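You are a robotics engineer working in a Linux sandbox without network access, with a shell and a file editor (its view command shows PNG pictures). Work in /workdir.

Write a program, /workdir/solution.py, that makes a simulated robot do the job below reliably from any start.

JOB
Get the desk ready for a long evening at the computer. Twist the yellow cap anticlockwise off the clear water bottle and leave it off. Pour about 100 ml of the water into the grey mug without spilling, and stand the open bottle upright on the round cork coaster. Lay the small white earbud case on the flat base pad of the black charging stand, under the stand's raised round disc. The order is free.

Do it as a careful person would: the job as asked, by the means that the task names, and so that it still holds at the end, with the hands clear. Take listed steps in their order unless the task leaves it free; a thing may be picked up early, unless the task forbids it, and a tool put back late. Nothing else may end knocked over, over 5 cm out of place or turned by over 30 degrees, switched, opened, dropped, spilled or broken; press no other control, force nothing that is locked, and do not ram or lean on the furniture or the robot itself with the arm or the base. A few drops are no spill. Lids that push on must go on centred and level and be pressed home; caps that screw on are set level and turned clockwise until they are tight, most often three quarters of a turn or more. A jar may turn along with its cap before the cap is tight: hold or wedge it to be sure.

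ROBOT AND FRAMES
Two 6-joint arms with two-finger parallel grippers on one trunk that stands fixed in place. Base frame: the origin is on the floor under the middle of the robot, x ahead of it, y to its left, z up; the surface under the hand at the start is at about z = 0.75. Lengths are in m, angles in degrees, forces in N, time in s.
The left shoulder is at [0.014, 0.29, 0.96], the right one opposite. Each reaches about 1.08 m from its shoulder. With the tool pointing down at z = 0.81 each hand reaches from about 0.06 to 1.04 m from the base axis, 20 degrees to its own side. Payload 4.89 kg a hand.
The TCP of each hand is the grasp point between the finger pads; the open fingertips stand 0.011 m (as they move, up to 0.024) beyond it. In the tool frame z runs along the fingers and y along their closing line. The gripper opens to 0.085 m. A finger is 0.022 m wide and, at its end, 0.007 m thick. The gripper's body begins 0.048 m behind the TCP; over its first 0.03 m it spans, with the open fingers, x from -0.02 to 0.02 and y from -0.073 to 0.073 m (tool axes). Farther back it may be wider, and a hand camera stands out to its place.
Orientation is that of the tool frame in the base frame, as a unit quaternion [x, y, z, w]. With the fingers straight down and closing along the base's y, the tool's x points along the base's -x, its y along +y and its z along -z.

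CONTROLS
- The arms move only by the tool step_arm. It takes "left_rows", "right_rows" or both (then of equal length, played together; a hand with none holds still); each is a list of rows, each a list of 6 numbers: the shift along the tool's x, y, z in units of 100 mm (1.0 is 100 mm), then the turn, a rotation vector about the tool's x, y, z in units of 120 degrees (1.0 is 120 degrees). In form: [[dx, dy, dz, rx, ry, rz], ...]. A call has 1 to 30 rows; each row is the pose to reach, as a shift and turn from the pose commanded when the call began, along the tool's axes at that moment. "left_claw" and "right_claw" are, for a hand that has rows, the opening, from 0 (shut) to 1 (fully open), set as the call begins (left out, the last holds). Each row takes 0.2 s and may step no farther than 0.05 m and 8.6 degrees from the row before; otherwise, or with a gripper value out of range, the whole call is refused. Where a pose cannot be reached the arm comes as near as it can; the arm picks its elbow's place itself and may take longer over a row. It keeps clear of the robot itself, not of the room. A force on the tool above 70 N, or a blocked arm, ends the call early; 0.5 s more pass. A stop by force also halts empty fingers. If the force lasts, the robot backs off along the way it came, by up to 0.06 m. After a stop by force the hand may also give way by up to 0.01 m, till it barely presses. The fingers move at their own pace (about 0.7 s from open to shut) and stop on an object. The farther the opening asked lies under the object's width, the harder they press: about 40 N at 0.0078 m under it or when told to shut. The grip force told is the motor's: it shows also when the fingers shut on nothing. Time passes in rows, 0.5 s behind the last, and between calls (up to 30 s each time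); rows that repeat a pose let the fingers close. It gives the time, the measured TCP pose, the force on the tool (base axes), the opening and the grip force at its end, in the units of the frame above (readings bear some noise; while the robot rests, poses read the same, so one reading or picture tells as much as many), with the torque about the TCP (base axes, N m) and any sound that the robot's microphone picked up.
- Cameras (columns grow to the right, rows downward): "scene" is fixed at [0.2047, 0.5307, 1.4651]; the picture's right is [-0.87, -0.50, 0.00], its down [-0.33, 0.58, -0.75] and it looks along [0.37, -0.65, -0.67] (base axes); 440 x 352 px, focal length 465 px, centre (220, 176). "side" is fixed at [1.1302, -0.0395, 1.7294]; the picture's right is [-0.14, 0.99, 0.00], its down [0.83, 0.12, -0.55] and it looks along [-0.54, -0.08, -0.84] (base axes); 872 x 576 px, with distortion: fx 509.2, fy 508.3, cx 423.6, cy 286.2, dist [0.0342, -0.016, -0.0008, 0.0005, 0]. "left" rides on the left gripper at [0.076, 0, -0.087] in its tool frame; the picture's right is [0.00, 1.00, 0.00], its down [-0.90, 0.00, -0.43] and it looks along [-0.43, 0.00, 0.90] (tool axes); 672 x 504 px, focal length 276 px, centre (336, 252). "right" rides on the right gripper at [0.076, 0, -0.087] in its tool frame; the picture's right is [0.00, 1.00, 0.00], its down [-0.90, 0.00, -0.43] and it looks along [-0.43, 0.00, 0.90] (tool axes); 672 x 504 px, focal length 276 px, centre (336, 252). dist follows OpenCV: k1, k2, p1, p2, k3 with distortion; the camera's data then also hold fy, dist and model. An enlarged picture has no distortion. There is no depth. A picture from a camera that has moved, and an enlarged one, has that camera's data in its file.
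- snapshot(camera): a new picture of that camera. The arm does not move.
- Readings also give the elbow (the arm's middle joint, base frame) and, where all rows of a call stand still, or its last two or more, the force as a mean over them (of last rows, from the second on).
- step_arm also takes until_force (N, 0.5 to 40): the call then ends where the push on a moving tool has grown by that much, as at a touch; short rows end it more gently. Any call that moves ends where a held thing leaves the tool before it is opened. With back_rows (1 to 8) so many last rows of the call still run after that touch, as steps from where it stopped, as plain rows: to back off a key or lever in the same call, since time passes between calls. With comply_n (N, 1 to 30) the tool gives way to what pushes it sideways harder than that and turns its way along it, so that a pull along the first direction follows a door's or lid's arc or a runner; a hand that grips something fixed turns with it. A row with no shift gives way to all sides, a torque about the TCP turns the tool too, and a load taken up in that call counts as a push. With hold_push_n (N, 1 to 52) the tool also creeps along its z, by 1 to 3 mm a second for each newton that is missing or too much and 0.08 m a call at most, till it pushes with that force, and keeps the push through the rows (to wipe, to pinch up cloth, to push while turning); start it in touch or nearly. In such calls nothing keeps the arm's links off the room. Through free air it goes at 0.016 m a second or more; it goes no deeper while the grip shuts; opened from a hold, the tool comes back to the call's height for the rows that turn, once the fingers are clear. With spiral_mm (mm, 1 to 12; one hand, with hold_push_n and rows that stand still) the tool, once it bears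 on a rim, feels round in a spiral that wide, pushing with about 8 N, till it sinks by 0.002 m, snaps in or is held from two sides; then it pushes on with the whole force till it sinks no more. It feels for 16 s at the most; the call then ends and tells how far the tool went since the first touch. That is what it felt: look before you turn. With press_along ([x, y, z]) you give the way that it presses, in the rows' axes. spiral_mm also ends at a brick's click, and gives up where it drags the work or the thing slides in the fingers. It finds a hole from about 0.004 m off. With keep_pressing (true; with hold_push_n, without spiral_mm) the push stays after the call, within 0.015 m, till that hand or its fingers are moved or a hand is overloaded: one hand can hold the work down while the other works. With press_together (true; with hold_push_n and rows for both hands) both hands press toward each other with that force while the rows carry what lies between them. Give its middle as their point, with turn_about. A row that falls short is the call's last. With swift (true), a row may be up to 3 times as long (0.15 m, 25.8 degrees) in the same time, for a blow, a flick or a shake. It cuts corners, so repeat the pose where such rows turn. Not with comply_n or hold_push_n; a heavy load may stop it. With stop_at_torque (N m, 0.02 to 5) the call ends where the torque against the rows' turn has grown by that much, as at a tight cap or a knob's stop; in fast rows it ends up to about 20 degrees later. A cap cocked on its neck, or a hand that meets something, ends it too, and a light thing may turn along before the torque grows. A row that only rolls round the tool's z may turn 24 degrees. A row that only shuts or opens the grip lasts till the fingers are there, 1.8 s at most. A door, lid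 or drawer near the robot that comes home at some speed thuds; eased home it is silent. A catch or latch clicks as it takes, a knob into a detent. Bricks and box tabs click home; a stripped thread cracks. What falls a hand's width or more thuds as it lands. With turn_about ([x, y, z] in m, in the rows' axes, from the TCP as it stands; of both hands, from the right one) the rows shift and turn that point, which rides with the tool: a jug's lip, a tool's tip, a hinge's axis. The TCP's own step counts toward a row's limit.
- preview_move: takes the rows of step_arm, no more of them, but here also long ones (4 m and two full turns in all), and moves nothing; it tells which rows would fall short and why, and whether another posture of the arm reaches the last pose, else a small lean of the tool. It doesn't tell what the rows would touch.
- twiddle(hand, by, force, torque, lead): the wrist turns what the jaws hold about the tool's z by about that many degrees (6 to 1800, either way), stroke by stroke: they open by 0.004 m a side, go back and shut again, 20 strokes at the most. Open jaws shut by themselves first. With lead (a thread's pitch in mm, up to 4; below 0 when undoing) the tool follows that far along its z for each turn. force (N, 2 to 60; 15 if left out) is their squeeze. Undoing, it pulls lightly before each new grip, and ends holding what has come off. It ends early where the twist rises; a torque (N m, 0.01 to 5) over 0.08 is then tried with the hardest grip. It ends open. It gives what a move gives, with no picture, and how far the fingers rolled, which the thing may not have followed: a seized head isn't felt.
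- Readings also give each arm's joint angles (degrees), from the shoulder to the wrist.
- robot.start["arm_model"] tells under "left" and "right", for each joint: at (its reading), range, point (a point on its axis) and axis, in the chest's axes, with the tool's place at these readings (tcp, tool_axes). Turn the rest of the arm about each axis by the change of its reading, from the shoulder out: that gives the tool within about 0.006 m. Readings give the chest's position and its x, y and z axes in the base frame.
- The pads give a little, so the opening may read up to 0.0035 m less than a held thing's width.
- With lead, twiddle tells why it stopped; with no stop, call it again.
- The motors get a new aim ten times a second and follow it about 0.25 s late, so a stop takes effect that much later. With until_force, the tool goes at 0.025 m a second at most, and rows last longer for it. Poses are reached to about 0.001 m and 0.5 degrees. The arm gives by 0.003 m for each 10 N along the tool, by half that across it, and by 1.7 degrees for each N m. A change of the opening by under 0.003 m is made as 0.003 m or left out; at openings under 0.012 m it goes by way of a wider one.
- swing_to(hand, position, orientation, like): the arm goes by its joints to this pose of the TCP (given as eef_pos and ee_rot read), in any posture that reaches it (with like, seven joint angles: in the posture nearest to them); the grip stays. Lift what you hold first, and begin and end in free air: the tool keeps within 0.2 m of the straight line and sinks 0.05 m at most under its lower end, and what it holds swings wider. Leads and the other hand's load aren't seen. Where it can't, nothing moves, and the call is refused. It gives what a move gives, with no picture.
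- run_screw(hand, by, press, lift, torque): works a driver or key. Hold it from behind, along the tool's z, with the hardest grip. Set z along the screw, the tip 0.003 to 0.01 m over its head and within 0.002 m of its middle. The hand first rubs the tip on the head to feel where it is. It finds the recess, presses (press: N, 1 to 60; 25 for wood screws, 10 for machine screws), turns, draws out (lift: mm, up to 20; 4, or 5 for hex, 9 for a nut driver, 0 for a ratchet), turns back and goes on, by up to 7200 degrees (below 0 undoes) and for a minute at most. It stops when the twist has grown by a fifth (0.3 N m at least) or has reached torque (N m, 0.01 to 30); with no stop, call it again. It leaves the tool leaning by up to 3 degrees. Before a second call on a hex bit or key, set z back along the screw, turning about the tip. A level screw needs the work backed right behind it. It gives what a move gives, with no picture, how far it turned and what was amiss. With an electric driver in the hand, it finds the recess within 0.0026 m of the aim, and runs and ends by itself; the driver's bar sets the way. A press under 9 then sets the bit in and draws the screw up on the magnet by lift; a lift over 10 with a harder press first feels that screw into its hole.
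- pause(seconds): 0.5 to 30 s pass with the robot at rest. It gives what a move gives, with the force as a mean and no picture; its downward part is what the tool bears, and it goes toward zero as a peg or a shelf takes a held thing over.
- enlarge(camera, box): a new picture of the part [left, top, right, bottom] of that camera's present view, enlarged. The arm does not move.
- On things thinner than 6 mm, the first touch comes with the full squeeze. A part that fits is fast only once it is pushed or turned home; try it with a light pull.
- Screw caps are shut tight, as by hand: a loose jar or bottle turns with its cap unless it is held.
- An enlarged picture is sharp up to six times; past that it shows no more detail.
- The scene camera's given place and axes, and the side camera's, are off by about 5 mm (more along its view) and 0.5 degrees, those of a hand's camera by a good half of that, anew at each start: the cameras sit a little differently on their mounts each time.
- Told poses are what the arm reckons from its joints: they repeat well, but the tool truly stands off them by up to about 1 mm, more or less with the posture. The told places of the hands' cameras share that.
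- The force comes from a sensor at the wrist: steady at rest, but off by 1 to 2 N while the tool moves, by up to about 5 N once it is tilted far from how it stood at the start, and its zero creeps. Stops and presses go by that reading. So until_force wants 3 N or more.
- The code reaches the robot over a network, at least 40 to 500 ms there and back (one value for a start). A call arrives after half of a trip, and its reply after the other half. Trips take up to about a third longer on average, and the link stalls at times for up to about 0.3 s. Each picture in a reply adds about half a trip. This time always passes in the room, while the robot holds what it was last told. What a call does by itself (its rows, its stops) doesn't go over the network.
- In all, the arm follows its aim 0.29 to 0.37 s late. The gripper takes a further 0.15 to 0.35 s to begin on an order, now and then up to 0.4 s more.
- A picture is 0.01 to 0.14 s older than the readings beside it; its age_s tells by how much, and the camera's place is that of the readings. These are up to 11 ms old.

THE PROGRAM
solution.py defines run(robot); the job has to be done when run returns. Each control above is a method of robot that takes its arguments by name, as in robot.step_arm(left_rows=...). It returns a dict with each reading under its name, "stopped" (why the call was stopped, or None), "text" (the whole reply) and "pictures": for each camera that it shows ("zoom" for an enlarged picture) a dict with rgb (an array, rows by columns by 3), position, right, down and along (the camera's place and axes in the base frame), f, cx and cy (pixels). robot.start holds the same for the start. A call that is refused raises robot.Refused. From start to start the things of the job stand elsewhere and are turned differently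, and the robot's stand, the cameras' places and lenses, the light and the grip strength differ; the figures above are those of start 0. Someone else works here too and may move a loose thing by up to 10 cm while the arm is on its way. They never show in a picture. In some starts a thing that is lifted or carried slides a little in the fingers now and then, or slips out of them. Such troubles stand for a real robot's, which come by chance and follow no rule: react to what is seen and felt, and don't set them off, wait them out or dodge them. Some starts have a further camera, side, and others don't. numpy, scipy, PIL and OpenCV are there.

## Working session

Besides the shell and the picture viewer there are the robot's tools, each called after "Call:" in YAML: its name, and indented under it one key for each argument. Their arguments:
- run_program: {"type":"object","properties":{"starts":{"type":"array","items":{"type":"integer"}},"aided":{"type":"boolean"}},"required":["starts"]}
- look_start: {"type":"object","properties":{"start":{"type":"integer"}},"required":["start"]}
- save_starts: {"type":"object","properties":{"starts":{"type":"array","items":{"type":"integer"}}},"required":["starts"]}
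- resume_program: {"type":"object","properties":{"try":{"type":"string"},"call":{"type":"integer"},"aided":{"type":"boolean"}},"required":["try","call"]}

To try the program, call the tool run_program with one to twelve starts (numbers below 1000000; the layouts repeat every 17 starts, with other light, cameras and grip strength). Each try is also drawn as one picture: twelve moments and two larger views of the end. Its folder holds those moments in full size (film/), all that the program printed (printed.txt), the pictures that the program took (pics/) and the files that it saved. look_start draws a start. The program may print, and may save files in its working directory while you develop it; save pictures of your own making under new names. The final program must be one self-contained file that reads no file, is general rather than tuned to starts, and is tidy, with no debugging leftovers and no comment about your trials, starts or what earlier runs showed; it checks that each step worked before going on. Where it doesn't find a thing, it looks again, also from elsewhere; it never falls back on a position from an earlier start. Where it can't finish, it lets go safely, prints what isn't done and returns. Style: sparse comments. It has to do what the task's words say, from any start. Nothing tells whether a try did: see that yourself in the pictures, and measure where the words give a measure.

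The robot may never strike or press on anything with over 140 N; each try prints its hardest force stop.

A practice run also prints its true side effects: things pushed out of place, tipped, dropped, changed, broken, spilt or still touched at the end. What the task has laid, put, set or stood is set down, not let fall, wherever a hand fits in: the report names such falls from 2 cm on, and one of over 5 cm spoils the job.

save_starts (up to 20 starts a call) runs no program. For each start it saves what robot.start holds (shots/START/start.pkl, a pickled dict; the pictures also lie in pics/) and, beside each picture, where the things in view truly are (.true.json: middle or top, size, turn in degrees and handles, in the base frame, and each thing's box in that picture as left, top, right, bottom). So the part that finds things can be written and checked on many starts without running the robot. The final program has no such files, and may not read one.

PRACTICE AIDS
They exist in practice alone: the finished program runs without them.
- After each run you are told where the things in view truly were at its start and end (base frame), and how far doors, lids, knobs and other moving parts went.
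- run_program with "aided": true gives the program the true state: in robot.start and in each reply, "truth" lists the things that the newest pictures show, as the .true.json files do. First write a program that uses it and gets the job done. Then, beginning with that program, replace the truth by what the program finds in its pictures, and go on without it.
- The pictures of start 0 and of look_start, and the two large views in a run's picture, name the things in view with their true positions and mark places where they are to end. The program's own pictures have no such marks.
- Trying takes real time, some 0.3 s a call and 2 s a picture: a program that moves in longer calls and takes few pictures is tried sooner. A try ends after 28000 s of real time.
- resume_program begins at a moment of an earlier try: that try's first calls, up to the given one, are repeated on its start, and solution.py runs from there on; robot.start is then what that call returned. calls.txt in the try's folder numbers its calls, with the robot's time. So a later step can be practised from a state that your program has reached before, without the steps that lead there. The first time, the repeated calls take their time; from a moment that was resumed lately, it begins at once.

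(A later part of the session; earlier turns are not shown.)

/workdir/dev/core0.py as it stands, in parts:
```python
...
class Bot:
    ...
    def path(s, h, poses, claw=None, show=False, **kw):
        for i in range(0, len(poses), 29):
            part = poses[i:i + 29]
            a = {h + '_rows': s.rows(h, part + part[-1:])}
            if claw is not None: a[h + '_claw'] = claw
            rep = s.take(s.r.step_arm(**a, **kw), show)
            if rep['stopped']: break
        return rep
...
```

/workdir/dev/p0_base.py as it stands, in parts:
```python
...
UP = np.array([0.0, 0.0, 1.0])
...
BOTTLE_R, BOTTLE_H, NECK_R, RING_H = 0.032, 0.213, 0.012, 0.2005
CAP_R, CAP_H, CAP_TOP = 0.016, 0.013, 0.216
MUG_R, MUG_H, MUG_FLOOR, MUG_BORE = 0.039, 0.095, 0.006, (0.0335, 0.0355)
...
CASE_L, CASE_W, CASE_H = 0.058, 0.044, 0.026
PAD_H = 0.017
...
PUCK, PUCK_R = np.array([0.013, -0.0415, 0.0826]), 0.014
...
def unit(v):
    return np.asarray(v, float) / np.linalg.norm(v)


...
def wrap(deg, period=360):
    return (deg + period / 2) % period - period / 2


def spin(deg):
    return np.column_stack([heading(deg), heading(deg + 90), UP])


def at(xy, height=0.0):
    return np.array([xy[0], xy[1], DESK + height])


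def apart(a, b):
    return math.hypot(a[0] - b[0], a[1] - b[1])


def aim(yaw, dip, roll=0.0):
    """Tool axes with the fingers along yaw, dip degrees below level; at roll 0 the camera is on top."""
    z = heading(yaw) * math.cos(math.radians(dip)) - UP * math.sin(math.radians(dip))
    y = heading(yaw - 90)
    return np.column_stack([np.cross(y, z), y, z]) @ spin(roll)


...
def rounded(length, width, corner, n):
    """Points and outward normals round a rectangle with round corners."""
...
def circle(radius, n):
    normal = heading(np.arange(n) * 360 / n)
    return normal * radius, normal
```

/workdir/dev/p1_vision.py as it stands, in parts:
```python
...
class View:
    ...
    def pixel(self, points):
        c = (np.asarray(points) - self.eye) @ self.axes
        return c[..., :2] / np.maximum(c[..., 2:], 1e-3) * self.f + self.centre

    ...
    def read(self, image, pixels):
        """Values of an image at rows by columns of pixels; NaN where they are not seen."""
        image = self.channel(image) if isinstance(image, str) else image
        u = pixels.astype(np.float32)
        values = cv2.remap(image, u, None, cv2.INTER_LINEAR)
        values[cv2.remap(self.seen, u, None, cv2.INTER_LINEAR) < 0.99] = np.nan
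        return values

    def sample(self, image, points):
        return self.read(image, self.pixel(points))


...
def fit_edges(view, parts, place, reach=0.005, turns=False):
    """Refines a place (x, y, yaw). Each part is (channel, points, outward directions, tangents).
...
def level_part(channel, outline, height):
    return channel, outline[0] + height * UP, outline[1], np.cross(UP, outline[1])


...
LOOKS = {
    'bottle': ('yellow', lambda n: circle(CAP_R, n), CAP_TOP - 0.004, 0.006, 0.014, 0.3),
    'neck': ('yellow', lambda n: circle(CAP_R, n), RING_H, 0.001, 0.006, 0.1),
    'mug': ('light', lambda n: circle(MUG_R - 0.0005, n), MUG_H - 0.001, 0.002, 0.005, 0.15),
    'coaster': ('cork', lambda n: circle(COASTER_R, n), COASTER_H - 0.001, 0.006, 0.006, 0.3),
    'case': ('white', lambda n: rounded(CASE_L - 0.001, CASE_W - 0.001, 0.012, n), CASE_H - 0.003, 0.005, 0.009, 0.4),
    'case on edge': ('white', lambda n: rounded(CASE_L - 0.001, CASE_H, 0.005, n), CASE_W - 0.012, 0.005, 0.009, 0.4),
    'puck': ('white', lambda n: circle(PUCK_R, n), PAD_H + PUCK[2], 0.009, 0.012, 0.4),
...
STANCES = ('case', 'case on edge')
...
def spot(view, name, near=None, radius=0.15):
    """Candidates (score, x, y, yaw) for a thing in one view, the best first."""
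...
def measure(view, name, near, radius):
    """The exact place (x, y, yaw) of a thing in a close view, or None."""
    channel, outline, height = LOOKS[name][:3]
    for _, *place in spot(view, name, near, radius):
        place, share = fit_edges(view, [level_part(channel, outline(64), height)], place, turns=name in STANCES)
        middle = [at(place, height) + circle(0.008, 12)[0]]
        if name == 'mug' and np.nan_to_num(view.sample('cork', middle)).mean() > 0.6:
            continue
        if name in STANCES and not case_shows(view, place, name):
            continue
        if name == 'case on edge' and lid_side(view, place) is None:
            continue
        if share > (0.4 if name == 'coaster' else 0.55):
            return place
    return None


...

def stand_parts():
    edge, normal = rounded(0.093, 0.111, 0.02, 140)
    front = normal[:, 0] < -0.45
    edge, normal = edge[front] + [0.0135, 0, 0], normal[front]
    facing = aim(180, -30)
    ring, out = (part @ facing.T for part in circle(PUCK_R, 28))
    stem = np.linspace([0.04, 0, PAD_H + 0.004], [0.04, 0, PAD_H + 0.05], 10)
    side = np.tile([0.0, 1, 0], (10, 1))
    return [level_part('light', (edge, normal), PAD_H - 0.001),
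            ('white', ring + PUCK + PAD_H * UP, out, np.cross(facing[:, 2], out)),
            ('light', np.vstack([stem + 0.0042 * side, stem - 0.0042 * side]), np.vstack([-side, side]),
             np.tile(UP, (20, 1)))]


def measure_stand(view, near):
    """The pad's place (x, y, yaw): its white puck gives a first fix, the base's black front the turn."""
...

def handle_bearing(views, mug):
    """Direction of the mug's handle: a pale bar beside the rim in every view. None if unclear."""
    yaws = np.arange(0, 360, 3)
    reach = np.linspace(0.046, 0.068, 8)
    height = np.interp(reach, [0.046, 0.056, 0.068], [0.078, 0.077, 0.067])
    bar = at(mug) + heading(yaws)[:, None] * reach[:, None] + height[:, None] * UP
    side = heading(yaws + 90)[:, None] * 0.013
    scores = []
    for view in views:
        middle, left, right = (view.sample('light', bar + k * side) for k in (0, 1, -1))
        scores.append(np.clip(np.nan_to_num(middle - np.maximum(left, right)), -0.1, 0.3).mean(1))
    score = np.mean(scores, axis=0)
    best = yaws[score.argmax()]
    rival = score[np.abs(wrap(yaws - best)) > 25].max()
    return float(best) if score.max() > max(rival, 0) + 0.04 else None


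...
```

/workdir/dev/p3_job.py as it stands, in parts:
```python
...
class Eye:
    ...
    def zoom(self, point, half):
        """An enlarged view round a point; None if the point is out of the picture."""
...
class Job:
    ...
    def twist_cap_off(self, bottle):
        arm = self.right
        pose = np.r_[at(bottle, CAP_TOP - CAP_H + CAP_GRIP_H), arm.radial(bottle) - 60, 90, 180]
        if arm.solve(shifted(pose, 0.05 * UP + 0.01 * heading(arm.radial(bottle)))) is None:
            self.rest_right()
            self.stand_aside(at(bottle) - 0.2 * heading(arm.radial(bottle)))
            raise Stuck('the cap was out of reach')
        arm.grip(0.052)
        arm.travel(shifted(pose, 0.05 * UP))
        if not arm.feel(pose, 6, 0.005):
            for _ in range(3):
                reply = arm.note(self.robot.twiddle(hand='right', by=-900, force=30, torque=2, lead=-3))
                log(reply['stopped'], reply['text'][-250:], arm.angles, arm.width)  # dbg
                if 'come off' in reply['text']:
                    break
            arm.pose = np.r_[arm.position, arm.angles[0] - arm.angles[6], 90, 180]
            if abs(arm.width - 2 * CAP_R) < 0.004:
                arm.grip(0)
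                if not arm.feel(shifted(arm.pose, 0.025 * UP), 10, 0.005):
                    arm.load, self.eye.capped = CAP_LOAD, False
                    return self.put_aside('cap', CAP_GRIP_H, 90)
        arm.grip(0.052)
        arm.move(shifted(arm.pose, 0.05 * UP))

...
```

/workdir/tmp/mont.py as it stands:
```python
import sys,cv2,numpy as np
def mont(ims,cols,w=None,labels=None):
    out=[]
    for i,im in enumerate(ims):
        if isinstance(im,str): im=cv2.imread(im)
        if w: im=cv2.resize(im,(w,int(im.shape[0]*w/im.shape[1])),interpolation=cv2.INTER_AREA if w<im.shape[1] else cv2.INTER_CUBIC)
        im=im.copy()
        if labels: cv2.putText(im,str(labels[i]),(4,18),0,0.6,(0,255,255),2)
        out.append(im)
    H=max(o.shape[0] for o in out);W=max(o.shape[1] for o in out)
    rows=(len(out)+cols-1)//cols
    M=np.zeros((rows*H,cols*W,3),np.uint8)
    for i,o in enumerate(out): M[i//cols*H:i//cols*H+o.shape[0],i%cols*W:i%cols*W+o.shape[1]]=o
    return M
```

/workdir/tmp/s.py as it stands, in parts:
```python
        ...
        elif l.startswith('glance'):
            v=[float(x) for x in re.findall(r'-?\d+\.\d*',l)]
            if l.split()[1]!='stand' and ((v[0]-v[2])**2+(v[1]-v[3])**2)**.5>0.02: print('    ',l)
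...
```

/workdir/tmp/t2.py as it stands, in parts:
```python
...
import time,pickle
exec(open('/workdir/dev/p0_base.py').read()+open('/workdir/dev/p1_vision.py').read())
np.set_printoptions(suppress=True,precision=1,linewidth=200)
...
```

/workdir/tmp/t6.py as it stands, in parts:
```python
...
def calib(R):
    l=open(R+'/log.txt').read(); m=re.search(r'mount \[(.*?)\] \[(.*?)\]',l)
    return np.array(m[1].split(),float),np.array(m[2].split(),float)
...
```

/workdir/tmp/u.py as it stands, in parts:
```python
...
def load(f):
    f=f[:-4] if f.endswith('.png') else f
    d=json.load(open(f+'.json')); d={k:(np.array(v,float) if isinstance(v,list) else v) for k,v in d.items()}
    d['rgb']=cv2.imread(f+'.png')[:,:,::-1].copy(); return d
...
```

```bash
cd /workdir/tmp; cat u.py; cat m.py; cat > t20.py <<'E'
import sys; sys.path.insert(0,'/workdir/tmp')
from t6 import *
import os,warnings; warnings.simplefilter('ignore')
def log(*a): pass
def pad(n):
    for s in (n%17,n%17+17):
      for f in glob.glob(f'/workdir/shots/{s}/pics/*.true.json'):
        d=json.load(open(f)); d=d['things'] if isinstance(d,dict) else d
        for t in d:
            if t['name']=='charging stand base pad' and 'top' in t: return np.r_[t['top'][:2],11]
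def standviews():
    if os.path.exists('stand.pkl'): return pickle.load(open('stand.pkl','rb'))
    out=[]
    for R in sorted(glob.glob('/workdir/runs/0*')):
        try: m,t=calib(R)
        except Exception: continue
        P=pad(int(R.split('start')[1]))
        for f in sorted(glob.glob(R+'/pics/*zoom.json')):
            p=json.load(open(f)); 
            for k in ('position','right','down','along'): p[k]=np.array(p[k])
            p['rgb']=np.zeros((1,1,3))
            d=at(P,0.06)-p['position']; sl=np.degrees(np.arccos(-d[2]/np.linalg.norm(d)))
            if 30<sl<60 and 0.3<np.linalg.norm(d)<0.7 and np.abs(View(p).pixel(at(P,0.06))-[336,252]).max()<200 and p['f']>500: out.append((f[:-5]+'.png',m,t,P))
    pickle.dump(out,open('stand.pkl','wb')); return out
if __name__=='__main__':
    S=standviews(); print(len(S))
    for f,m,t,P in S:
        v=View(load(f),m,t); g=measure_stand(v,P+[0.02,-0.04,0])
        if g is None or apart(g,P)>0.004 or abs(g[2]-11)>2.5: print(f,None if g is None else (g-P)*[1000,1000,1],v.eye.round(2).tolist())
E
python3 t20.py
```

```text
import sys; sys.path.insert(0,'/workdir/dev'); sys.path.insert(0,'/workdir/tmp')
from mont import mont
import json,cv2,numpy as np,glob,pickle,os,math
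def load(f):
    f=f[:-4] if f.endswith('.png') else f
    d=json.load(open(f+'.json')); d={k:(np.array(v,float) if isinstance(v,list) else v) for k,v in d.items()}
    d['rgb']=cv2.imread(f+'.png')[:,:,::-1].copy(); return d
def ray(p,u):
    d=p['along']+p['right']*(u[0]-p['cx'])/p['f']+p['down']*(u[1]-p['cy'])/p['f']; return d/np.linalg.norm(d)
def tri(obs):
    A=np.zeros((3,3));b=np.zeros(3)
    for p,u in obs:
        d=ray(p,u);M=np.eye(3)-np.outer(d,d);A+=M;b+=M@p['position']
    return np.linalg.solve(A,b)
def pj(pic,P):
    d=np.asarray(P,float)-pic['position'];z=d@pic['along']
    return np.stack([pic['cx']+pic['f']*(d@pic['right'])/z,pic['cy']+pic['f']*(d@pic['down'])/z],-1)
def plane(p,o,a,b,n,res):
    g=(np.arange(n)-n/2)*res
    P=np.asarray(o)+g[None,:,None]*np.asarray(a)+g[:,None,None]*np.asarray(b)
    u=pj(p,P).astype(np.float32)-0.5
    return cv2.remap(p['rgb'],u[...,0],u[...,1],cv2.INTER_LINEAR)[:,:,::-1].copy()
def grid(im,res,step=0.01):
    n=im.shape[0];o=im.copy()
    for k in range(-30,31):
        x=int(round(n/2+k*step/res)); c=(0,255,255) if k%5==0 else (0,255,0)
        cv2.line(o,(x,0),(x,n),c,1);cv2.line(o,(0,x),(n,x),c,1)
    return cv2.addWeighted(im,0.75,o,0.25,0)
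import sys;sys.path.insert(0,'/workdir/tmp')
from mont import *
import os
out,cols,w=sys.argv[1],int(sys.argv[2]),int(sys.argv[3])
fs=sys.argv[4:]
cv2.imwrite(out,mont(fs,cols,w,[os.path.basename(f)[:-4] for f in fs]))
129
/workdir/runs/012_start52/pics/197_zoom.png None [0.81, -0.15, 1.05]
/workdir/runs/012_start53/pics/132_zoom.png [ 1.5  5.6 -0.5] [0.76, -0.09, 1.1]
/workdir/runs/012_start53/pics/157_zoom.png [ 2.8 -7.5  0.6] [0.76, -0.09, 1.1]
/workdir/runs/013_start58/pics/152_zoom.png [ 0.2  5.7 -0.7] [0.7, -0.13, 1.1]
/workdir/runs/013_start59/pics/018_zoom.png [ 2.9 -3.7  0.3] [0.77, -0.16, 1.1]
/workdir/runs/013_start59/pics/154_zoom.png [ 2.3 -9.6  0.5] [0.76, -0.13, 1.11]
/workdir/runs/013_start60/pics/018_zoom.png [4.4 0.4 0.6] [0.72, -0.2, 1.1]
/workdir/runs/013_start60/pics/163_zoom.png [4.3 0.5 0.2] [0.71, -0.17, 1.1]
/workdir/runs/013_start63/pics/018_zoom.png [ 4.3 -1.6  0.3] [0.77, -0.16, 1.1]
/workdir/runs/013_start63/pics/138_zoom.png [ 4.7 -1.3  0.3] [0.76, -0.13, 1.1]
/workdir/runs/013_start63/pics/163_zoom.png [ 5.  -1.3  0.3] [0.76, -0.13, 1.11]
/workdir/runs/013_start64/pics/104_zoom.png [-1.1  9.3 -0.2] [0.75, -0.12, 1.1]
/workdir/runs/014_start58/pics/049_zoom.png [ 0.5  5.7 -0.4] [0.7, -0.13, 1.11]
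/workdir/runs/014_start58/pics/098_zoom.png [14.   3.8  2. ] [0.71, -0.13, 1.1]
/workdir/runs/014_start59/pics/018_zoom.png [ 3.2 -3.3  0.4] [0.77, -0.16, 1.1]
/workdir/runs/014_start59/pics/049_zoom.png [ 2.7 -3.4  0.2] [0.76, -0.14, 1.1]
/workdir/runs/014_start59/pics/099_zoom.png [ 2.9 -3.4  0.1] [0.76, -0.14, 1.11]
/workdir/runs/017_start74/pics/169_zoom.png [ 1.5 -8.4  0.5] [0.75, -0.13, 1.1]
/workdir/runs/017_start76/pics/134_zoom.png [-0.1  4.5 -0.2] [0.75, -0.13, 1.1]
/workdir/runs/017_start77/pics/018_zoom.png [ 4.5 -0.4  0.4] [0.72, -0.2, 1.11]
```

```bash
cd /workdir/tmp; ls ../runs/017_start77/pics | head -30 | tr '\n' ' '; R=../runs; python3 m.py a.png 3 560 $R/017_start77/pics/018_zoom.png $R/017_start77/pics/020_zoom.png $R/017_start77/pics/022_zoom.png $R/017_start71/pics/144_zoom.png $R/017_start74/pics/169_zoom.png $R/013_start64/pics/104_zoom.png
```

```text
000_left.json 000_left.png 000_right.json 000_right.png 000_scene.json 000_scene.png 000_side.json 000_side.png 005_right.json 005_right.png 007_right.json 007_right.png 010_right.json 010_right.png 012_right.json 012_right.png 015_right.json 015_right.png 018_zoom.json 018_zoom.png 020_zoom.json 020_zoom.png 023_zoom.json 023_zoom.png 025_zoom.json 025_zoom.png 028_zoom.json 028_zoom.png 030_zoom.json 030_zoom.png [ WARN:0@0.035] global loadsave.cpp:275 findDecoder imread_('../runs/017_start77/pics/022_zoom.png'): can't open/read file: check file path/integrity
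Traceback (most recent call last):
  File "/workdir/tmp/m.py", line 6, in <module>
    cv2.imwrite(out,mont(fs,cols,w,[os.path.basename(f)[:-4] for f in fs]))
                    ~~~~^^^^^^^^^^^^^^^^^^^^^^^^^^^^^^^^^^^^^^^^^^^^^^^^^^
  File "/workdir/tmp/mont.py", line 6, in mont
    if w: im=cv2.resize(im,(w,int(im.shape[0]*w/im.shape[1])),interpolation=cv2.INTER_AREA if w<im.shape[1] else cv2.INTER_CUBIC)
                                  ^^^^^^^^
AttributeError: 'NoneType' object has no attribute 'shape'
```

View /workdir/tmp/a.png

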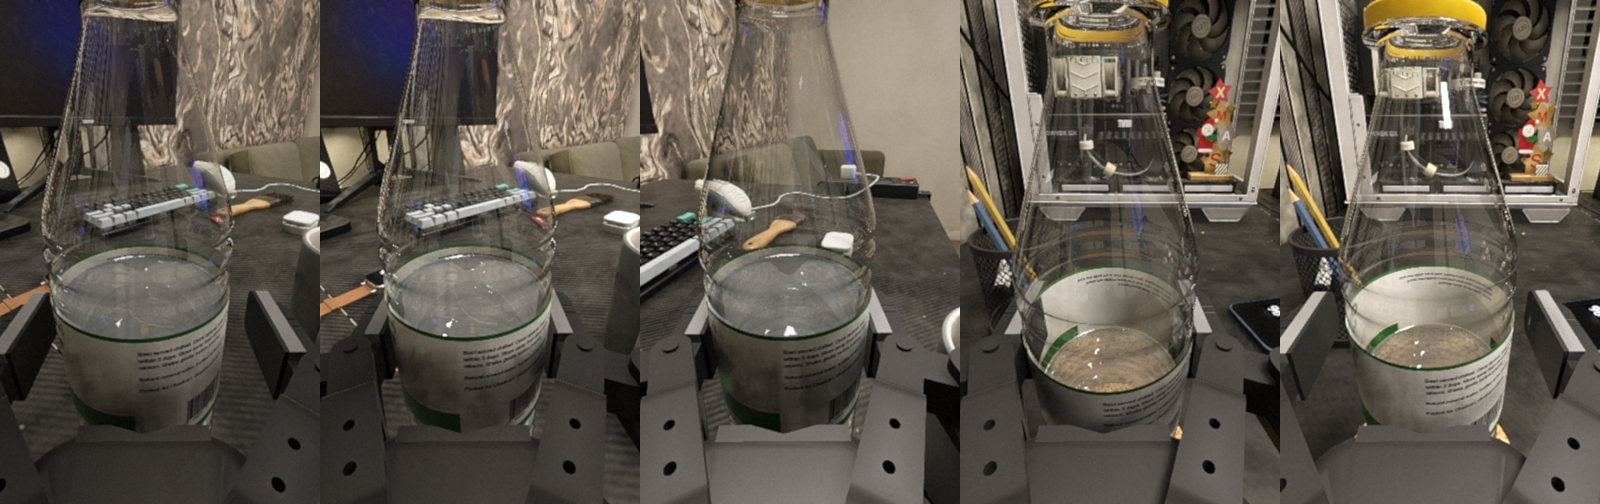

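```bash
cd /workdir/tmp; R=../runs; python3 m.py a.png 3 560 $R/017_start77/pics/018_zoom.png $R/017_start77/pics/020_zoom.png $R/017_start77/pics/023_zoom.png $R/017_start71/pics/131_zoom.png $R/017_start74/pics/169_zoom.png $R/013_start64/pics/104_zoom.png; python3 -c "
import pickle
print([f[0][14:] for f in pickle.load(open('stand.pkl','rb')) if '017_start7' in f[0]])"
```

```text
['017_start70/pics/018_zoom.png', '017_start70/pics/146_zoom.png', '017_start70/pics/170_zoom.png', '017_start71/pics/018_zoom.png', '017_start71/pics/136_zoom.png', '017_start71/pics/178_zoom.png', '017_start72/pics/018_zoom.png', '017_start72/pics/153_zoom.png', '017_start72/pics/177_zoom.png', '017_start73/pics/018_zoom.png', '017_start73/pics/126_zoom.png', '017_start73/pics/129_zoom.png', '017_start73/pics/173_zoom.png', '017_start74/pics/018_zoom.png', '017_start74/pics/132_zoom.png', '017_start74/pics/169_zoom.png', '017_start75/pics/018_zoom.png', '017_start75/pics/136_zoom.png', '017_start75/pics/161_zoom.png', '017_start76/pics/018_zoom.png', '017_start76/pics/134_zoom.png', '017_start76/pics/159_zoom.png', '017_start77/pics/018_zoom.png']
```

View /workdir/tmp/a.png

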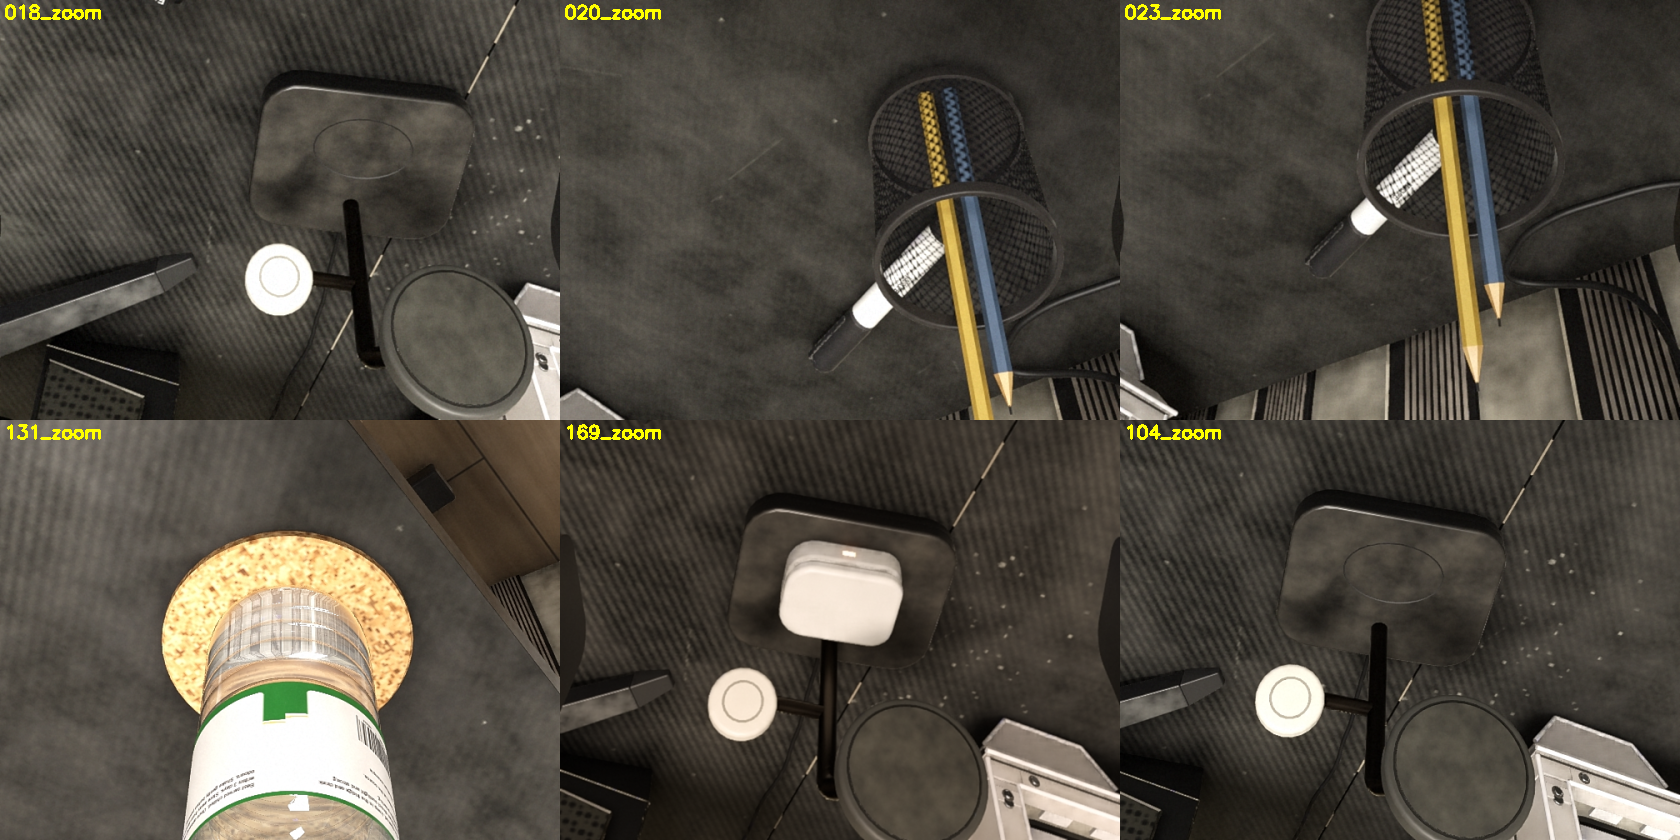

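```bash
cd /workdir; python3 - <<'E'
p='dev/p1_vision.py'; s=open(p).read()
a=s.index('def stand_parts():'); b=s.index('def handle_bearing')
s=s[:a]+'''def puck_part(middle):
    facing = aim(180, -30)
    ring, out = (part @ facing.T for part in circle(PUCK_R, 28))
    return 'white', ring + middle + PAD_H * UP, out, np.cross(facing[:, 2], out)


def stand_parts():
    edge, normal = rounded(0.093, 0.111, 0.02, 140)
    front = normal[:, 0] < -0.45
    stem = np.linspace([0.04, 0, PAD_H + 0.004], [0.04, 0, PAD_H + 0.05], 10)
    side = np.tile([0.0, 1, 0], (10, 1))
    return [level_part('light', (edge[front] + [0.0135, 0, 0], normal[front]), PAD_H - 0.001), puck_part(PUCK),
            ('light', np.vstack([stem + 0.0042 * side, stem - 0.0042 * side]), np.vstack([-side, side]),
             np.tile(UP, (20, 1)))]


def measure_stand(view, near):
    """The pad's place (x, y, yaw): its white puck gives a first fix, the base's black front the turn."""
    parts = stand_parts()
    _, edge, normal, _ = parts[0]
    stem = np.linspace([0.04, 0, PAD_H + 0.008], [0.04, 0, PAD_H + 0.05], 12)
    dark = np.vstack([edge - 0.007 * UP, stem])
    light = np.vstack([edge - 0.005 * normal, stem + [0, 0.009, 0]])

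    def contrast(place):
        values = view.sample('light', np.array([light, dark]) @ spin(place[2]).T + at(place))
        return np.clip(np.nan_to_num(values[0] - values[1]), -1, 0.7).mean()

    for _, *puck in spot(view, 'puck', near):
        puck, roundness = fit_edges(view, [puck_part(PUCK * UP)], puck, 0.015)
        place = max((np.r_[(at(puck) - spin(yaw) @ PUCK)[:2], yaw] for yaw in range(-60, 61, 2)), key=contrast)
        fitted, share = fit_edges(view, parts, place, turns=True)
        log('stand', roundness, contrast(place), share, place, fitted)  # dbg
        if roundness > 0.7 and contrast(place) > 0.25 and share > 0.65:
            return fitted
    return None


'''+s[b:]
open(p,'w').write(s)
E
cd tmp; cat > t21.py <<'E'
from t20 import *
import t2
LL=[]; t2.log=lambda *a: LL.append(a)
S=standviews(); rng=np.random.default_rng(0); A=[]
for f,m,t,P in S[int(sys.argv[1])::2]:
    v=View(load(f),m,t)
    for k in range(3):
        LL.clear(); g=measure_stand(v,P+np.r_[rng.uniform(-.04,.04,2),0])
        if g is None or apart(g,P)>0.005 or abs(g[2]-11)>2: print(f[14:],None if g is None else (g-P)*[1000,1000,1],[np.round(l[1:4],2).tolist() for l in LL])
        else: A.append(np.r_[LL[-1][1:4],(g-P)*[1000,1000,1],(LL[-1][4]-g)*[1000,1000,1]])
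np.set_printoptions(precision=2)
print(np.percentile(A,[0,5,50,95,100],axis=0))
if sys.argv[1]=='0':
  m,t=calib('/workdir/runs/017_start77')
  for f in ('020','023'):
    v=View(load(f'/workdir/runs/017_start77/pics/{f}_zoom.png'),m,t); LL.clear(); print(measure_stand(v,[.78,.4]),[np.round(l[1:4],2).tolist() for l in LL])
E
python3 t21.py 0 > f0.txt 2>&1 & python3 t21.py 1 > f1.txt 2>&1; wait; cat f0.txt f1.txt
```

```text
[[ 0.93  0.63  0.82 -0.11 -3.42 -0.18 -2.25 -1.76 -3.31]
 [ 1.    0.65  0.84  0.38 -1.79  0.04 -2.16 -1.43 -1.39]
 [ 1.    0.7   0.88  1.7  -0.86  0.26 -0.76 -0.53  0.82]
 [ 1.    0.7   0.89  4.35  1.53  0.56  0.7   0.3   2.74]
 [ 1.    0.7   0.93  4.65  3.42  0.64  1.71  0.86  2.82]]
None [[0.0, 0.36, 0.0], [0.0, 0.17, 0.67]]
None [[0.0, 0.28, 0.6], [0.0, 0.17, 0.48], [0.46, 0.18, 0.56]]
012_start52/pics/197_zoom.png None [[0.0, 0.63, 0.8], [0.0, 0.08, 0.36]]
012_start52/pics/197_zoom.png None [[0.0, 0.66, 0.79], [0.0, 0.07, 0.35]]
012_start52/pics/197_zoom.png None [[0.0, 0.63, 0.8], [0.0, 0.08, 0.37]]
013_start63/pics/163_zoom.png [ 5.  -1.3  0.3] [[1.0, 0.64, 0.85]]
013_start63/pics/163_zoom.png [ 4.9 -1.3  0.3] [[1.0, 0.64, 0.85]]
013_start63/pics/163_zoom.png [ 4.9 -1.3  0.4] [[1.0, 0.64, 0.85]]
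[[ 0.82  0.63  0.81 -0.55 -3.69 -0.04 -3.05 -1.93 -3.39]
 [ 1.    0.64  0.85  0.4  -3.1   0.05 -2.24 -1.37 -1.27]
 [ 1.    0.7   0.88  1.7  -1.08  0.28 -0.89 -0.74  0.93]
 [ 1.    0.7   0.89  3.36  1.26  0.6   0.67  0.24  2.88]
 [ 1.    0.7   0.92  4.26  3.08  1.02  1.68  0.75  4.84]]
```

```bash
cd /workdir/tmp; R=../runs; python3 m.py a.png 2 560 $R/012_start52/pics/197_zoom.png $R/017_start73/pics/126_zoom.png; grep -n "stand" $R/012_start52/log.txt
```

```text
3:glance stand [ 1.018 -0.114] [ 0.998  -0.0751 11.3401]
52:glance stand [ 0.998  -0.0751] [ 0.9986 -0.0751 11.2265]
68:glance stand [ 0.9986 -0.0751] [ 0.9978 -0.0751 11.2581]
72:glance stand [ 0.9978 -0.0751] [ 0.9981 -0.075  11.1507]
79:glance stand [ 0.9981 -0.075 ] [ 0.9977 -0.075  11.2132]
```

View /workdir/tmp/a.png

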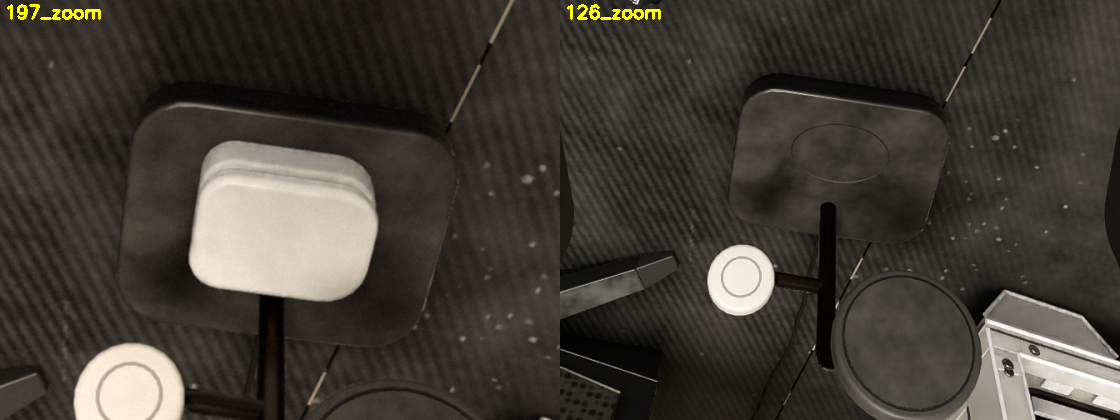

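```bash
cd /workdir; sed -i 's/if roundness > 0.7 and contrast(place) > 0.25 and share > 0.65:/if roundness > 0.6 and contrast(place) > 0.35 and share > 0.65:/' dev/p1_vision.py; cd tmp; cat > t22.py <<'E'
from t20 import *
import t2
t2.log=lambda *a: None
H={'bottle':(CAP_TOP,0.05),'mug':(MUG_H,.085),'coaster':(0,.085),'case':(CASE_H,.07),'stand':(.06,.1)}
def glances(R):
    m,t=calib(R); F=sorted(glob.glob(R+'/pics/*zoom.json'),key=lambda f:int(f.split('/')[-1].split('_')[0])); k=0; out=[]; capped=True
    for l in open(R+'/log.txt'):
        if l.startswith('cap top') and float(l.split()[2])<0.5: capped=False
        if 'come off' in l: capped=False
        if not l.startswith('glance'): continue
        name=l.split()[1]; v=[float(x) for x in re.findall(r'-?\d+\.\d*',l.replace('float64',''))]
        for j in range(k,min(k+5,len(F))):
            p=json.load(open(F[j]))
            for q in ('position','right','down','along'): p[q]=np.array(p[q])
            p['rgb']=np.zeros((1,1,3)); P=at(v[:2],H[name][0]); w=View(p)
            half=336/p['f']*((P-w.eye)@w.axes[:,2])*0.75
            if np.abs(w.pixel(P)-[336,252]).max()<60 and abs(half/H[name][1]-1)<0.2:
                look={'bottle':'bottle' if capped else 'neck','case':'case on edge' if 'on edge' in l else 'case'}.get(name,name)
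                out.append((F[j][:-5]+'.png',m,t,name,look,np.array(v[:2]),np.array(v[2:5]) if len(v)>2 else None)); k=j+1; break
    return out
if __name__=='__main__':
    rng=np.random.default_rng(0); import collections; C=collections.Counter()
    for R in sorted(sum([glob.glob('/workdir/runs/'+a) for a in sys.argv[3:]],[]))[int(sys.argv[1])::2]:
        for f,m,t,name,look,near,got in glances(R):
            if look not in sys.argv[2].split(','): continue
            v=View(load(f),m,t); G=[measure(v,look,near+rng.uniform(-.01,.01,2),H[name][1]) for _ in range(3)]+[got]; C[look]+=1
            ok=[g for g in G if g is not None]
            if len(ok)<4 or np.ptp(ok,axis=0)[:2].max()>0.0015 or np.ptp(wrap(np.array(ok)[:,2]-ok[0][2],180))>1.5: print(f[14:],look,[None if g is None else np.round((g-np.r_[near,0])*[1000,1000,1],1).tolist() for g in G],flush=True)
    print(C)
E
time (python3 t22.py 0 bottle,neck,coaster,case '013_*' '017_*' > f0.txt 2>&1 & python3 t22.py 1 bottle,neck,coaster,case '013_*' '017_*' > f1.txt 2>&1; wait); cat f0.txt f1.txt
```

```text
013_start60/pics/131_zoom.png neck [[3.0, 1.3, 0.0], [3.0, 1.3, 0.0], None, [3.0, 1.3, 0.0]]
013_start66/pics/155_zoom.png case [None, None, None, None]
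013_start66/pics/158_zoom.png case [None, None, None, None]
013_start66/pics/172_zoom.png case [None, None, None, None]
013_start66/pics/174_zoom.png case [None, None, None, None]
013_start66/pics/176_zoom.png case [None, None, None, None]
013_start66/pics/190_zoom.png case [None, None, None, None]
013_start66/pics/192_zoom.png case [None, None, None, None]
013_start66/pics/194_zoom.png case [None, None, None, None]
013_start66/pics/203_zoom.png case [None, None, None, None]
013_start66/pics/205_zoom.png case [None, None, None, None]
013_start66/pics/207_zoom.png case [None, None, None, None]
013_start66/pics/221_zoom.png case [None, None, None, None]
013_start66/pics/223_zoom.png case [None, None, None, None]
013_start66/pics/225_zoom.png case [None, None, None, None]
013_start66/pics/234_zoom.png case [None, None, None, None]
013_start66/pics/236_zoom.png case [None, None, None, None]
013_start66/pics/238_zoom.png case [None, None, None, None]
013_start66/pics/251_zoom.png case [None, None, None, None]
013_start66/pics/253_zoom.png case [None, None, None, None]
013_start66/pics/255_zoom.png case [None, None, None, None]
017_start68/pics/138_zoom.png neck [[0.7, 1.1, 0.0], [0.7, 1.1, 0.0], [0.7, 1.1, 0.0], None]
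017_start68/pics/175_zoom.png neck [[-0.0, -0.0, 0.0], None, [-0.0, -0.0, 0.0], None]
017_start68/pics/178_zoom.png neck [None, [-0.2, 0.1, 0.0], None, None]
017_start70/pics/025_zoom.png bottle [[1.0, 14.0, 0.0], [1.0, 14.0, 0.0], [1.0, 14.0, 0.0], [-0.2, 11.7, 0.0]]
017_start72/pics/025_zoom.png bottle [[3.4, 2.9, 0.0], [5.7, 4.5, 0.0], [5.7, 4.5, 0.0], [5.8, 4.5, 0.0]]
017_start74/pics/137_zoom.png case [[0.8, 0.6, 44.9], [0.8, 0.6, 45.0], [0.8, 0.6, 45.0], None]
Counter({'bottle': 50, 'coaster': 40, 'case': 34, 'neck': 33})
013_start61/pics/036_zoom.png bottle [None, [-1.5, 1.7, 0.0], [-1.3, 1.5, 0.0], [-1.3, 1.5, 0.0]]
013_start61/pics/163_zoom.png neck [[0.1, 0.1, 0.0], [0.1, 0.1, 0.0], [0.1, 0.1, 0.0], None]
013_start61/pics/166_zoom.png neck [[0.0, 0.1, 0.0], [0.1, 0.1, 0.0], [0.0, 0.1, 0.0], None]
013_start67/pics/156_zoom.png case [[1.1, 1.2, -60.1], [1.1, 1.1, -60.1], [-2.2, 0.7, 30.2], None]
017_start69/pics/184_zoom.png neck [[0.3, -0.3, 0.0], [0.3, -0.3, 0.0], [0.3, -0.3, 0.0], None]
017_start69/pics/187_zoom.png neck [[0.2, -0.5, 0.0], [0.2, -0.5, 0.0], None, [0.2, -0.5, 0.0]]
017_start73/pics/025_zoom.png bottle [[4.5, 2.1, 0.0], [6.7, 3.5, 0.0], [4.5, 2.1, 0.0], [4.5, 2.2, 0.0]]
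017_start77/pics/030_zoom.png bottle [[3.3, 2.8, 0.0], [5.4, 4.6, 0.0], [5.4, 4.6, 0.0], [5.4, 4.7, 0.0]]
Counter({'bottle': 50, 'coaster': 40, 'neck': 33, 'case': 21})
real	0m9.370s
user	0m16.694s
sys	0m0.383s
```

```bash
cd /workdir/tmp; R=../runs; python3 m.py a.png 3 560 $R/013_start67/pics/156_zoom.png $R/017_start74/pics/137_zoom.png $R/017_start74/pics/141_zoom.png $R/017_start77/pics/030_zoom.png $R/017_start68/pics/178_zoom.png $R/013_start61/pics/036_zoom.png; grep -n -A8 -B3 "case not there" $R/017_start74/log.txt | cut -c1-200; ls $R/017_start74/pics | grep -E '^1[34].*png' | tr '\n' ' '
```

```text
62-on pad None [ 0.9986 -0.0259 11.1262]
63-glance case [ 0.624 -0.136] [ 0.6244 -0.137  45.5895] case
64-slanted grasp 0.0193 [  0.6223  -0.1349   0.7755 -44.4105  50.     180.    ]
65:case not there
66-glance case [ 0.6244 -0.137 ] None
67-glance case (np.float64(0.5629140135435327), np.float64(-0.0635328612839699)) [ 0.5637 -0.0652 13.1608] case
68-slanted grasp 0.0193 [  0.5644  -0.0681   0.7755 103.1608  50.     180.    ]
69-case held 0.0581
70-seam 0.0155 0.3723135
71-seam 0.0153 0.7780447
72-stopped right stopped in row 9 (right hand): the force on the tool changed by as much as was asked; the commanded pose now lies on the row's line, as far along as the tool got [  0.9957  -0.0261   
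73-stopped right stopped in row 4 (right hand): the force on the tool changed by as much as was asked; the commanded pose now lies on the row's line, as far along as the tool got [  0.9956  -0.0261   
130_zoom.png 132_zoom.png 134_zoom.png 137_zoom.png 140_zoom.png 143_zoom.png 144_right.png 146_zoom.png [ WARN:0@0.033] global loadsave.cpp:275 findDecoder imread_('../runs/017_start74/pics/141_zoom.png'): can't open/read file: check file path/integrity
Traceback (most recent call last):
  File "/workdir/tmp/m.py", line 6, in <module>
    cv2.imwrite(out,mont(fs,cols,w,[os.path.basename(f)[:-4] for f in fs]))
                    ~~~~^^^^^^^^^^^^^^^^^^^^^^^^^^^^^^^^^^^^^^^^^^^^^^^^^^
  File "/workdir/tmp/mont.py", line 6, in mont
    if w: im=cv2.resize(im,(w,int(im.shape[0]*w/im.shape[1])),interpolation=cv2.INTER_AREA if w<im.shape[1] else cv2.INTER_CUBIC)
                                  ^^^^^^^^
AttributeError: 'NoneType' object has no attribute 'shape'
```

View /workdir/tmp/a.png

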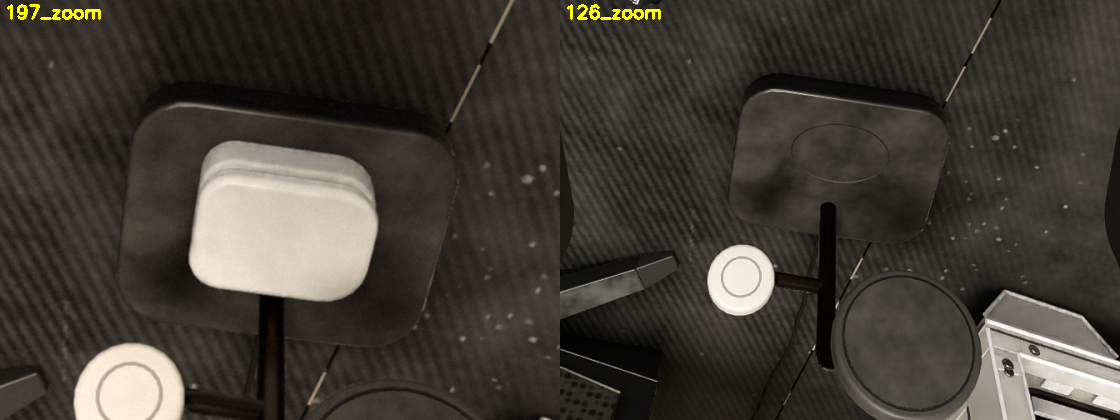

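```bash
cd /workdir/tmp; R=../runs; python3 m.py a.png 4 440 $R/013_start67/pics/156_zoom.png $R/017_start77/pics/030_zoom.png $R/017_start68/pics/178_zoom.png $R/013_start61/pics/036_zoom.png
```

```text
(no output)
```

View /workdir/tmp/a.png

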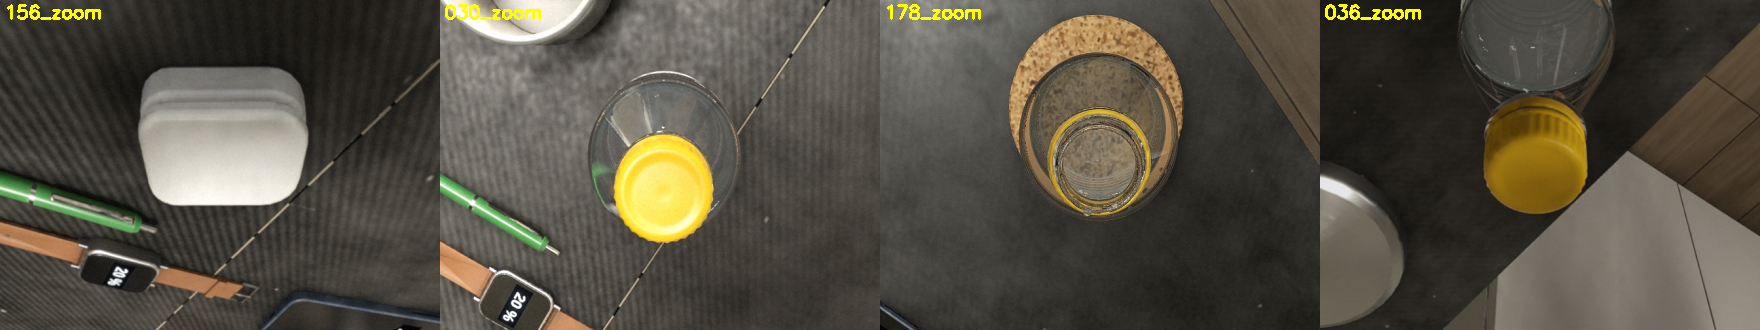

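```bash
cd /workdir/tmp; cat > t23.py <<'E'
from t22 import *
def truth(n):
    for s in (n%17,n%17+17):
      for f in glob.glob(f'/workdir/shots/{s}/pics/*.true.json'):
        d=json.load(open(f)); d=d['things'] if isinstance(d,dict) else d
        for t in d:
            if t['name']=='water bottle': return np.array(t['centre'][:2])
D=[]
for R in sorted(sum([glob.glob('/workdir/runs/'+a) for a in ('012_*','013_*','017_*')],[])):
    T=truth(int(R.split('start')[1]))
    for f,m,t,name,look,near,got in glances(R):
        if look=='bottle' and got is not None and apart(got,T)<0.008: D.append((f,View(load(f),m,t),T,got))
print(len(D))
rng=np.random.default_rng(0)
for low,high in ((CAP_TOP-.004,CAP_TOP-.004),(0.203,CAP_TOP-0.001),(0.1995,CAP_TOP-0.001),(0.198,CAP_TOP-0.0015),(0.196,CAP_TOP-0.0015)):
    A=[]
    for f,v,T,got in D:
        s=spot(v,'bottle',got+np.r_[rng.uniform(-.01,.01,2),0],0.05)[0][1:]
        e,n=circle(CAP_R,64); h=np.where(n@(v.eye-at(s))>0,low,high)[:,None]
        p,share=fit_edges(v,[level_part('yellow',(e,n),h)],s,0.008 if low<0.21 else 0.005)
        d=at(T,CAP_TOP)-v.eye; u=unit(d[:2]); sl=np.degrees(np.arccos(-d[2]/np.linalg.norm(d)))
        A.append((sl,(p[:2]-T)@u*1000,np.cross(u,p[:2]-T)*1000,share))
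    A=np.array(A); print(low,high)
    for a,b in ((0,14),(14,25),(25,60)):
        k=(A[:,0]>a)&(A[:,0]<=b); print('  ',a,k.sum(),A[k,1:3].mean(0).round(1),A[k,1:3].std(0).round(1),np.percentile(A[k,3],[0,10,50]).round(2).tolist())
E
python3 t23.py
```

```text
129
0.212 0.212
   0 51 [-1.1 -1. ] [1.9 1.4] [0.66, 0.97, 1.0]
   14 75 [-3.5 -0.5] [1.2 1.1] [0.59, 0.62, 0.69]
   25 3 [2.6 0.4] [0.1 0. ] [0.77, 0.77, 0.78]
0.203 0.215
   0 51 [-1. -1.] [1.8 1.4] [0.98, 1.0, 1.0]
   14 75 [-1.1 -0.6] [1.2 1.1] [0.98, 1.0, 1.0]
   25 3 [-0.9  0.3] [0.4 0.1] [0.7, 0.72, 0.77]
0.1995 0.215
   0 51 [-0.9 -1. ] [1.8 1.4] [0.97, 0.98, 1.0]
   14 75 [-0.6 -0.6] [1.2 1.1] [1.0, 1.0, 1.0]
   25 3 [-0.4  0.3] [0.1 0. ] [0.97, 0.98, 1.0]
0.198 0.2145
   0 51 [-0.7 -1. ] [1.8 1.4] [0.97, 0.98, 1.0]
   14 75 [-0.3 -0.6] [1.2 1.1] [1.0, 1.0, 1.0]
   25 3 [0.4 0.3] [0.1 0. ] [1.0, 1.0, 1.0]
0.196 0.2145
   0 51 [-0.7 -1. ] [1.8 1.5] [0.95, 0.97, 0.98]
   14 75 [-0.1 -0.6] [1.2 1.1] [0.98, 1.0, 1.0]
   25 3 [1.1 0.3] [0.1 0. ] [0.98, 0.99, 1.0]
```

```bash
cd /workdir; python3 - <<'E'
p='dev/p1_vision.py'; s=open(p).read()
old=s[s.index("    channel, outline, height = LOOKS[name][:3]\n"):s.index("        if name == 'mug' and np.nan_to_num")]
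new='''    channel, outline, height = LOOKS[name][:3]
    edge, normal = outline(64)
    for _, *place in spot(view, name, near, radius) + [(0, *near[:2], 0)] * (name == 'neck'):
        if name == 'bottle':
            # On the camera's side, the cap's outline is its lower edge.
            height = np.where(normal @ (view.eye - at(place)) > 0, RING_H - 0.0025, CAP_TOP - 0.0015)[:, None]
        place, share = fit_edges(view, [level_part(channel, (edge, normal), height)], place,
                                 0.008 if name == 'bottle' else 0.005, name in STANCES)
        log('share', name, share)  # dbg
'''
s=s.replace(old,new)
old="""        if name == 'mug' and np.nan_to_num(view.sample('cork', middle)).mean() > 0.6:
"""
new="""        if name == 'mug' and np.nan_to_num(view.sample('cork', [at(place, height) + circle(0.008, 12)[0]])).mean() > 0.6:
"""
assert old in s; s=s.replace(old,new)
open(p,'w').write(s)
E
cd tmp; cat > t24.py <<'E'
from t22 import *
import collections
LL=[]; t2.log=lambda *a: LL.append(a)
rng=np.random.default_rng(1); C=collections.defaultdict(list)
for R in sorted(sum([glob.glob('/workdir/runs/'+a) for a in sys.argv[2:]],[]))[int(sys.argv[1])::2]:
    for f,m,t,name,look,near,got in glances(R):
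        if look=='stand' or '013_start66' in f: continue
        v=View(load(f),m,t); G=[]
        for _ in range(2):
            LL.clear(); G.append(measure(v,look,near+rng.uniform(-.002,.002,2),H[name][1]))
            if G[-1] is not None: C[look].append([l[2] for l in LL if l[0]=='share'][-1])
        ok=[g for g in G if g is not None]
        if len(ok)<2 or np.ptp(ok,axis=0)[:2].max()>0.001: print(f[14:],look,[None if g is None else np.round((g-np.r_[near,0])*[1000,1000,1],1).tolist() for g in G],got,flush=True)
for k,v in C.items(): print(k,len(v),np.percentile(v,[0,2,10,50]).round(2).tolist())
E
time (python3 t24.py 0  '012_*' '013_*' '017_*' > f0.txt 2>&1 & python3 t24.py 1 '012_*' '013_*' '017_*' > f1.txt 2>&1; wait); cat f0.txt f1.txt
```

```text
012_start52/pics/129_zoom.png case [None, None] None
012_start52/pics/132_zoom.png case [None, None] None
012_start52/pics/146_zoom.png case [None, None] None
013_start64/pics/076_zoom.png mug [[-1.4, -1.5, 0.0], [-0.4, -0.8, 0.0]] [ 0.6 -0.4  0. ]
coaster 96 [0.66, 0.69, 0.73, 0.76]
mug 298 [0.67, 0.72, 0.77, 0.89]
bottle 120 [0.95, 0.98, 0.98, 1.0]
neck 80 [0.78, 0.81, 0.86, 1.0]
case 44 [0.86, 0.86, 0.91, 0.95]
012_start53/pics/098_zoom.png mug [[-0.3, -0.4, 0.0], [-1.4, -0.8, 0.0]] [ 0.6 -0.2  0. ]
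012_start55/pics/163_zoom.png case [None, None] None
012_start55/pics/165_zoom.png case [None, None] None
012_start55/pics/167_zoom.png case [None, None] None
coaster 104 [0.67, 0.69, 0.73, 0.77]
mug 334 [0.69, 0.72, 0.77, 0.89]
bottle 130 [0.86, 0.98, 1.0, 1.0]
neck 84 [0.78, 0.78, 0.83, 1.0]
case 54 [0.7, 0.76, 0.89, 0.96]
real	0m14.428s
user	0m26.240s
sys	0m0.740s
```

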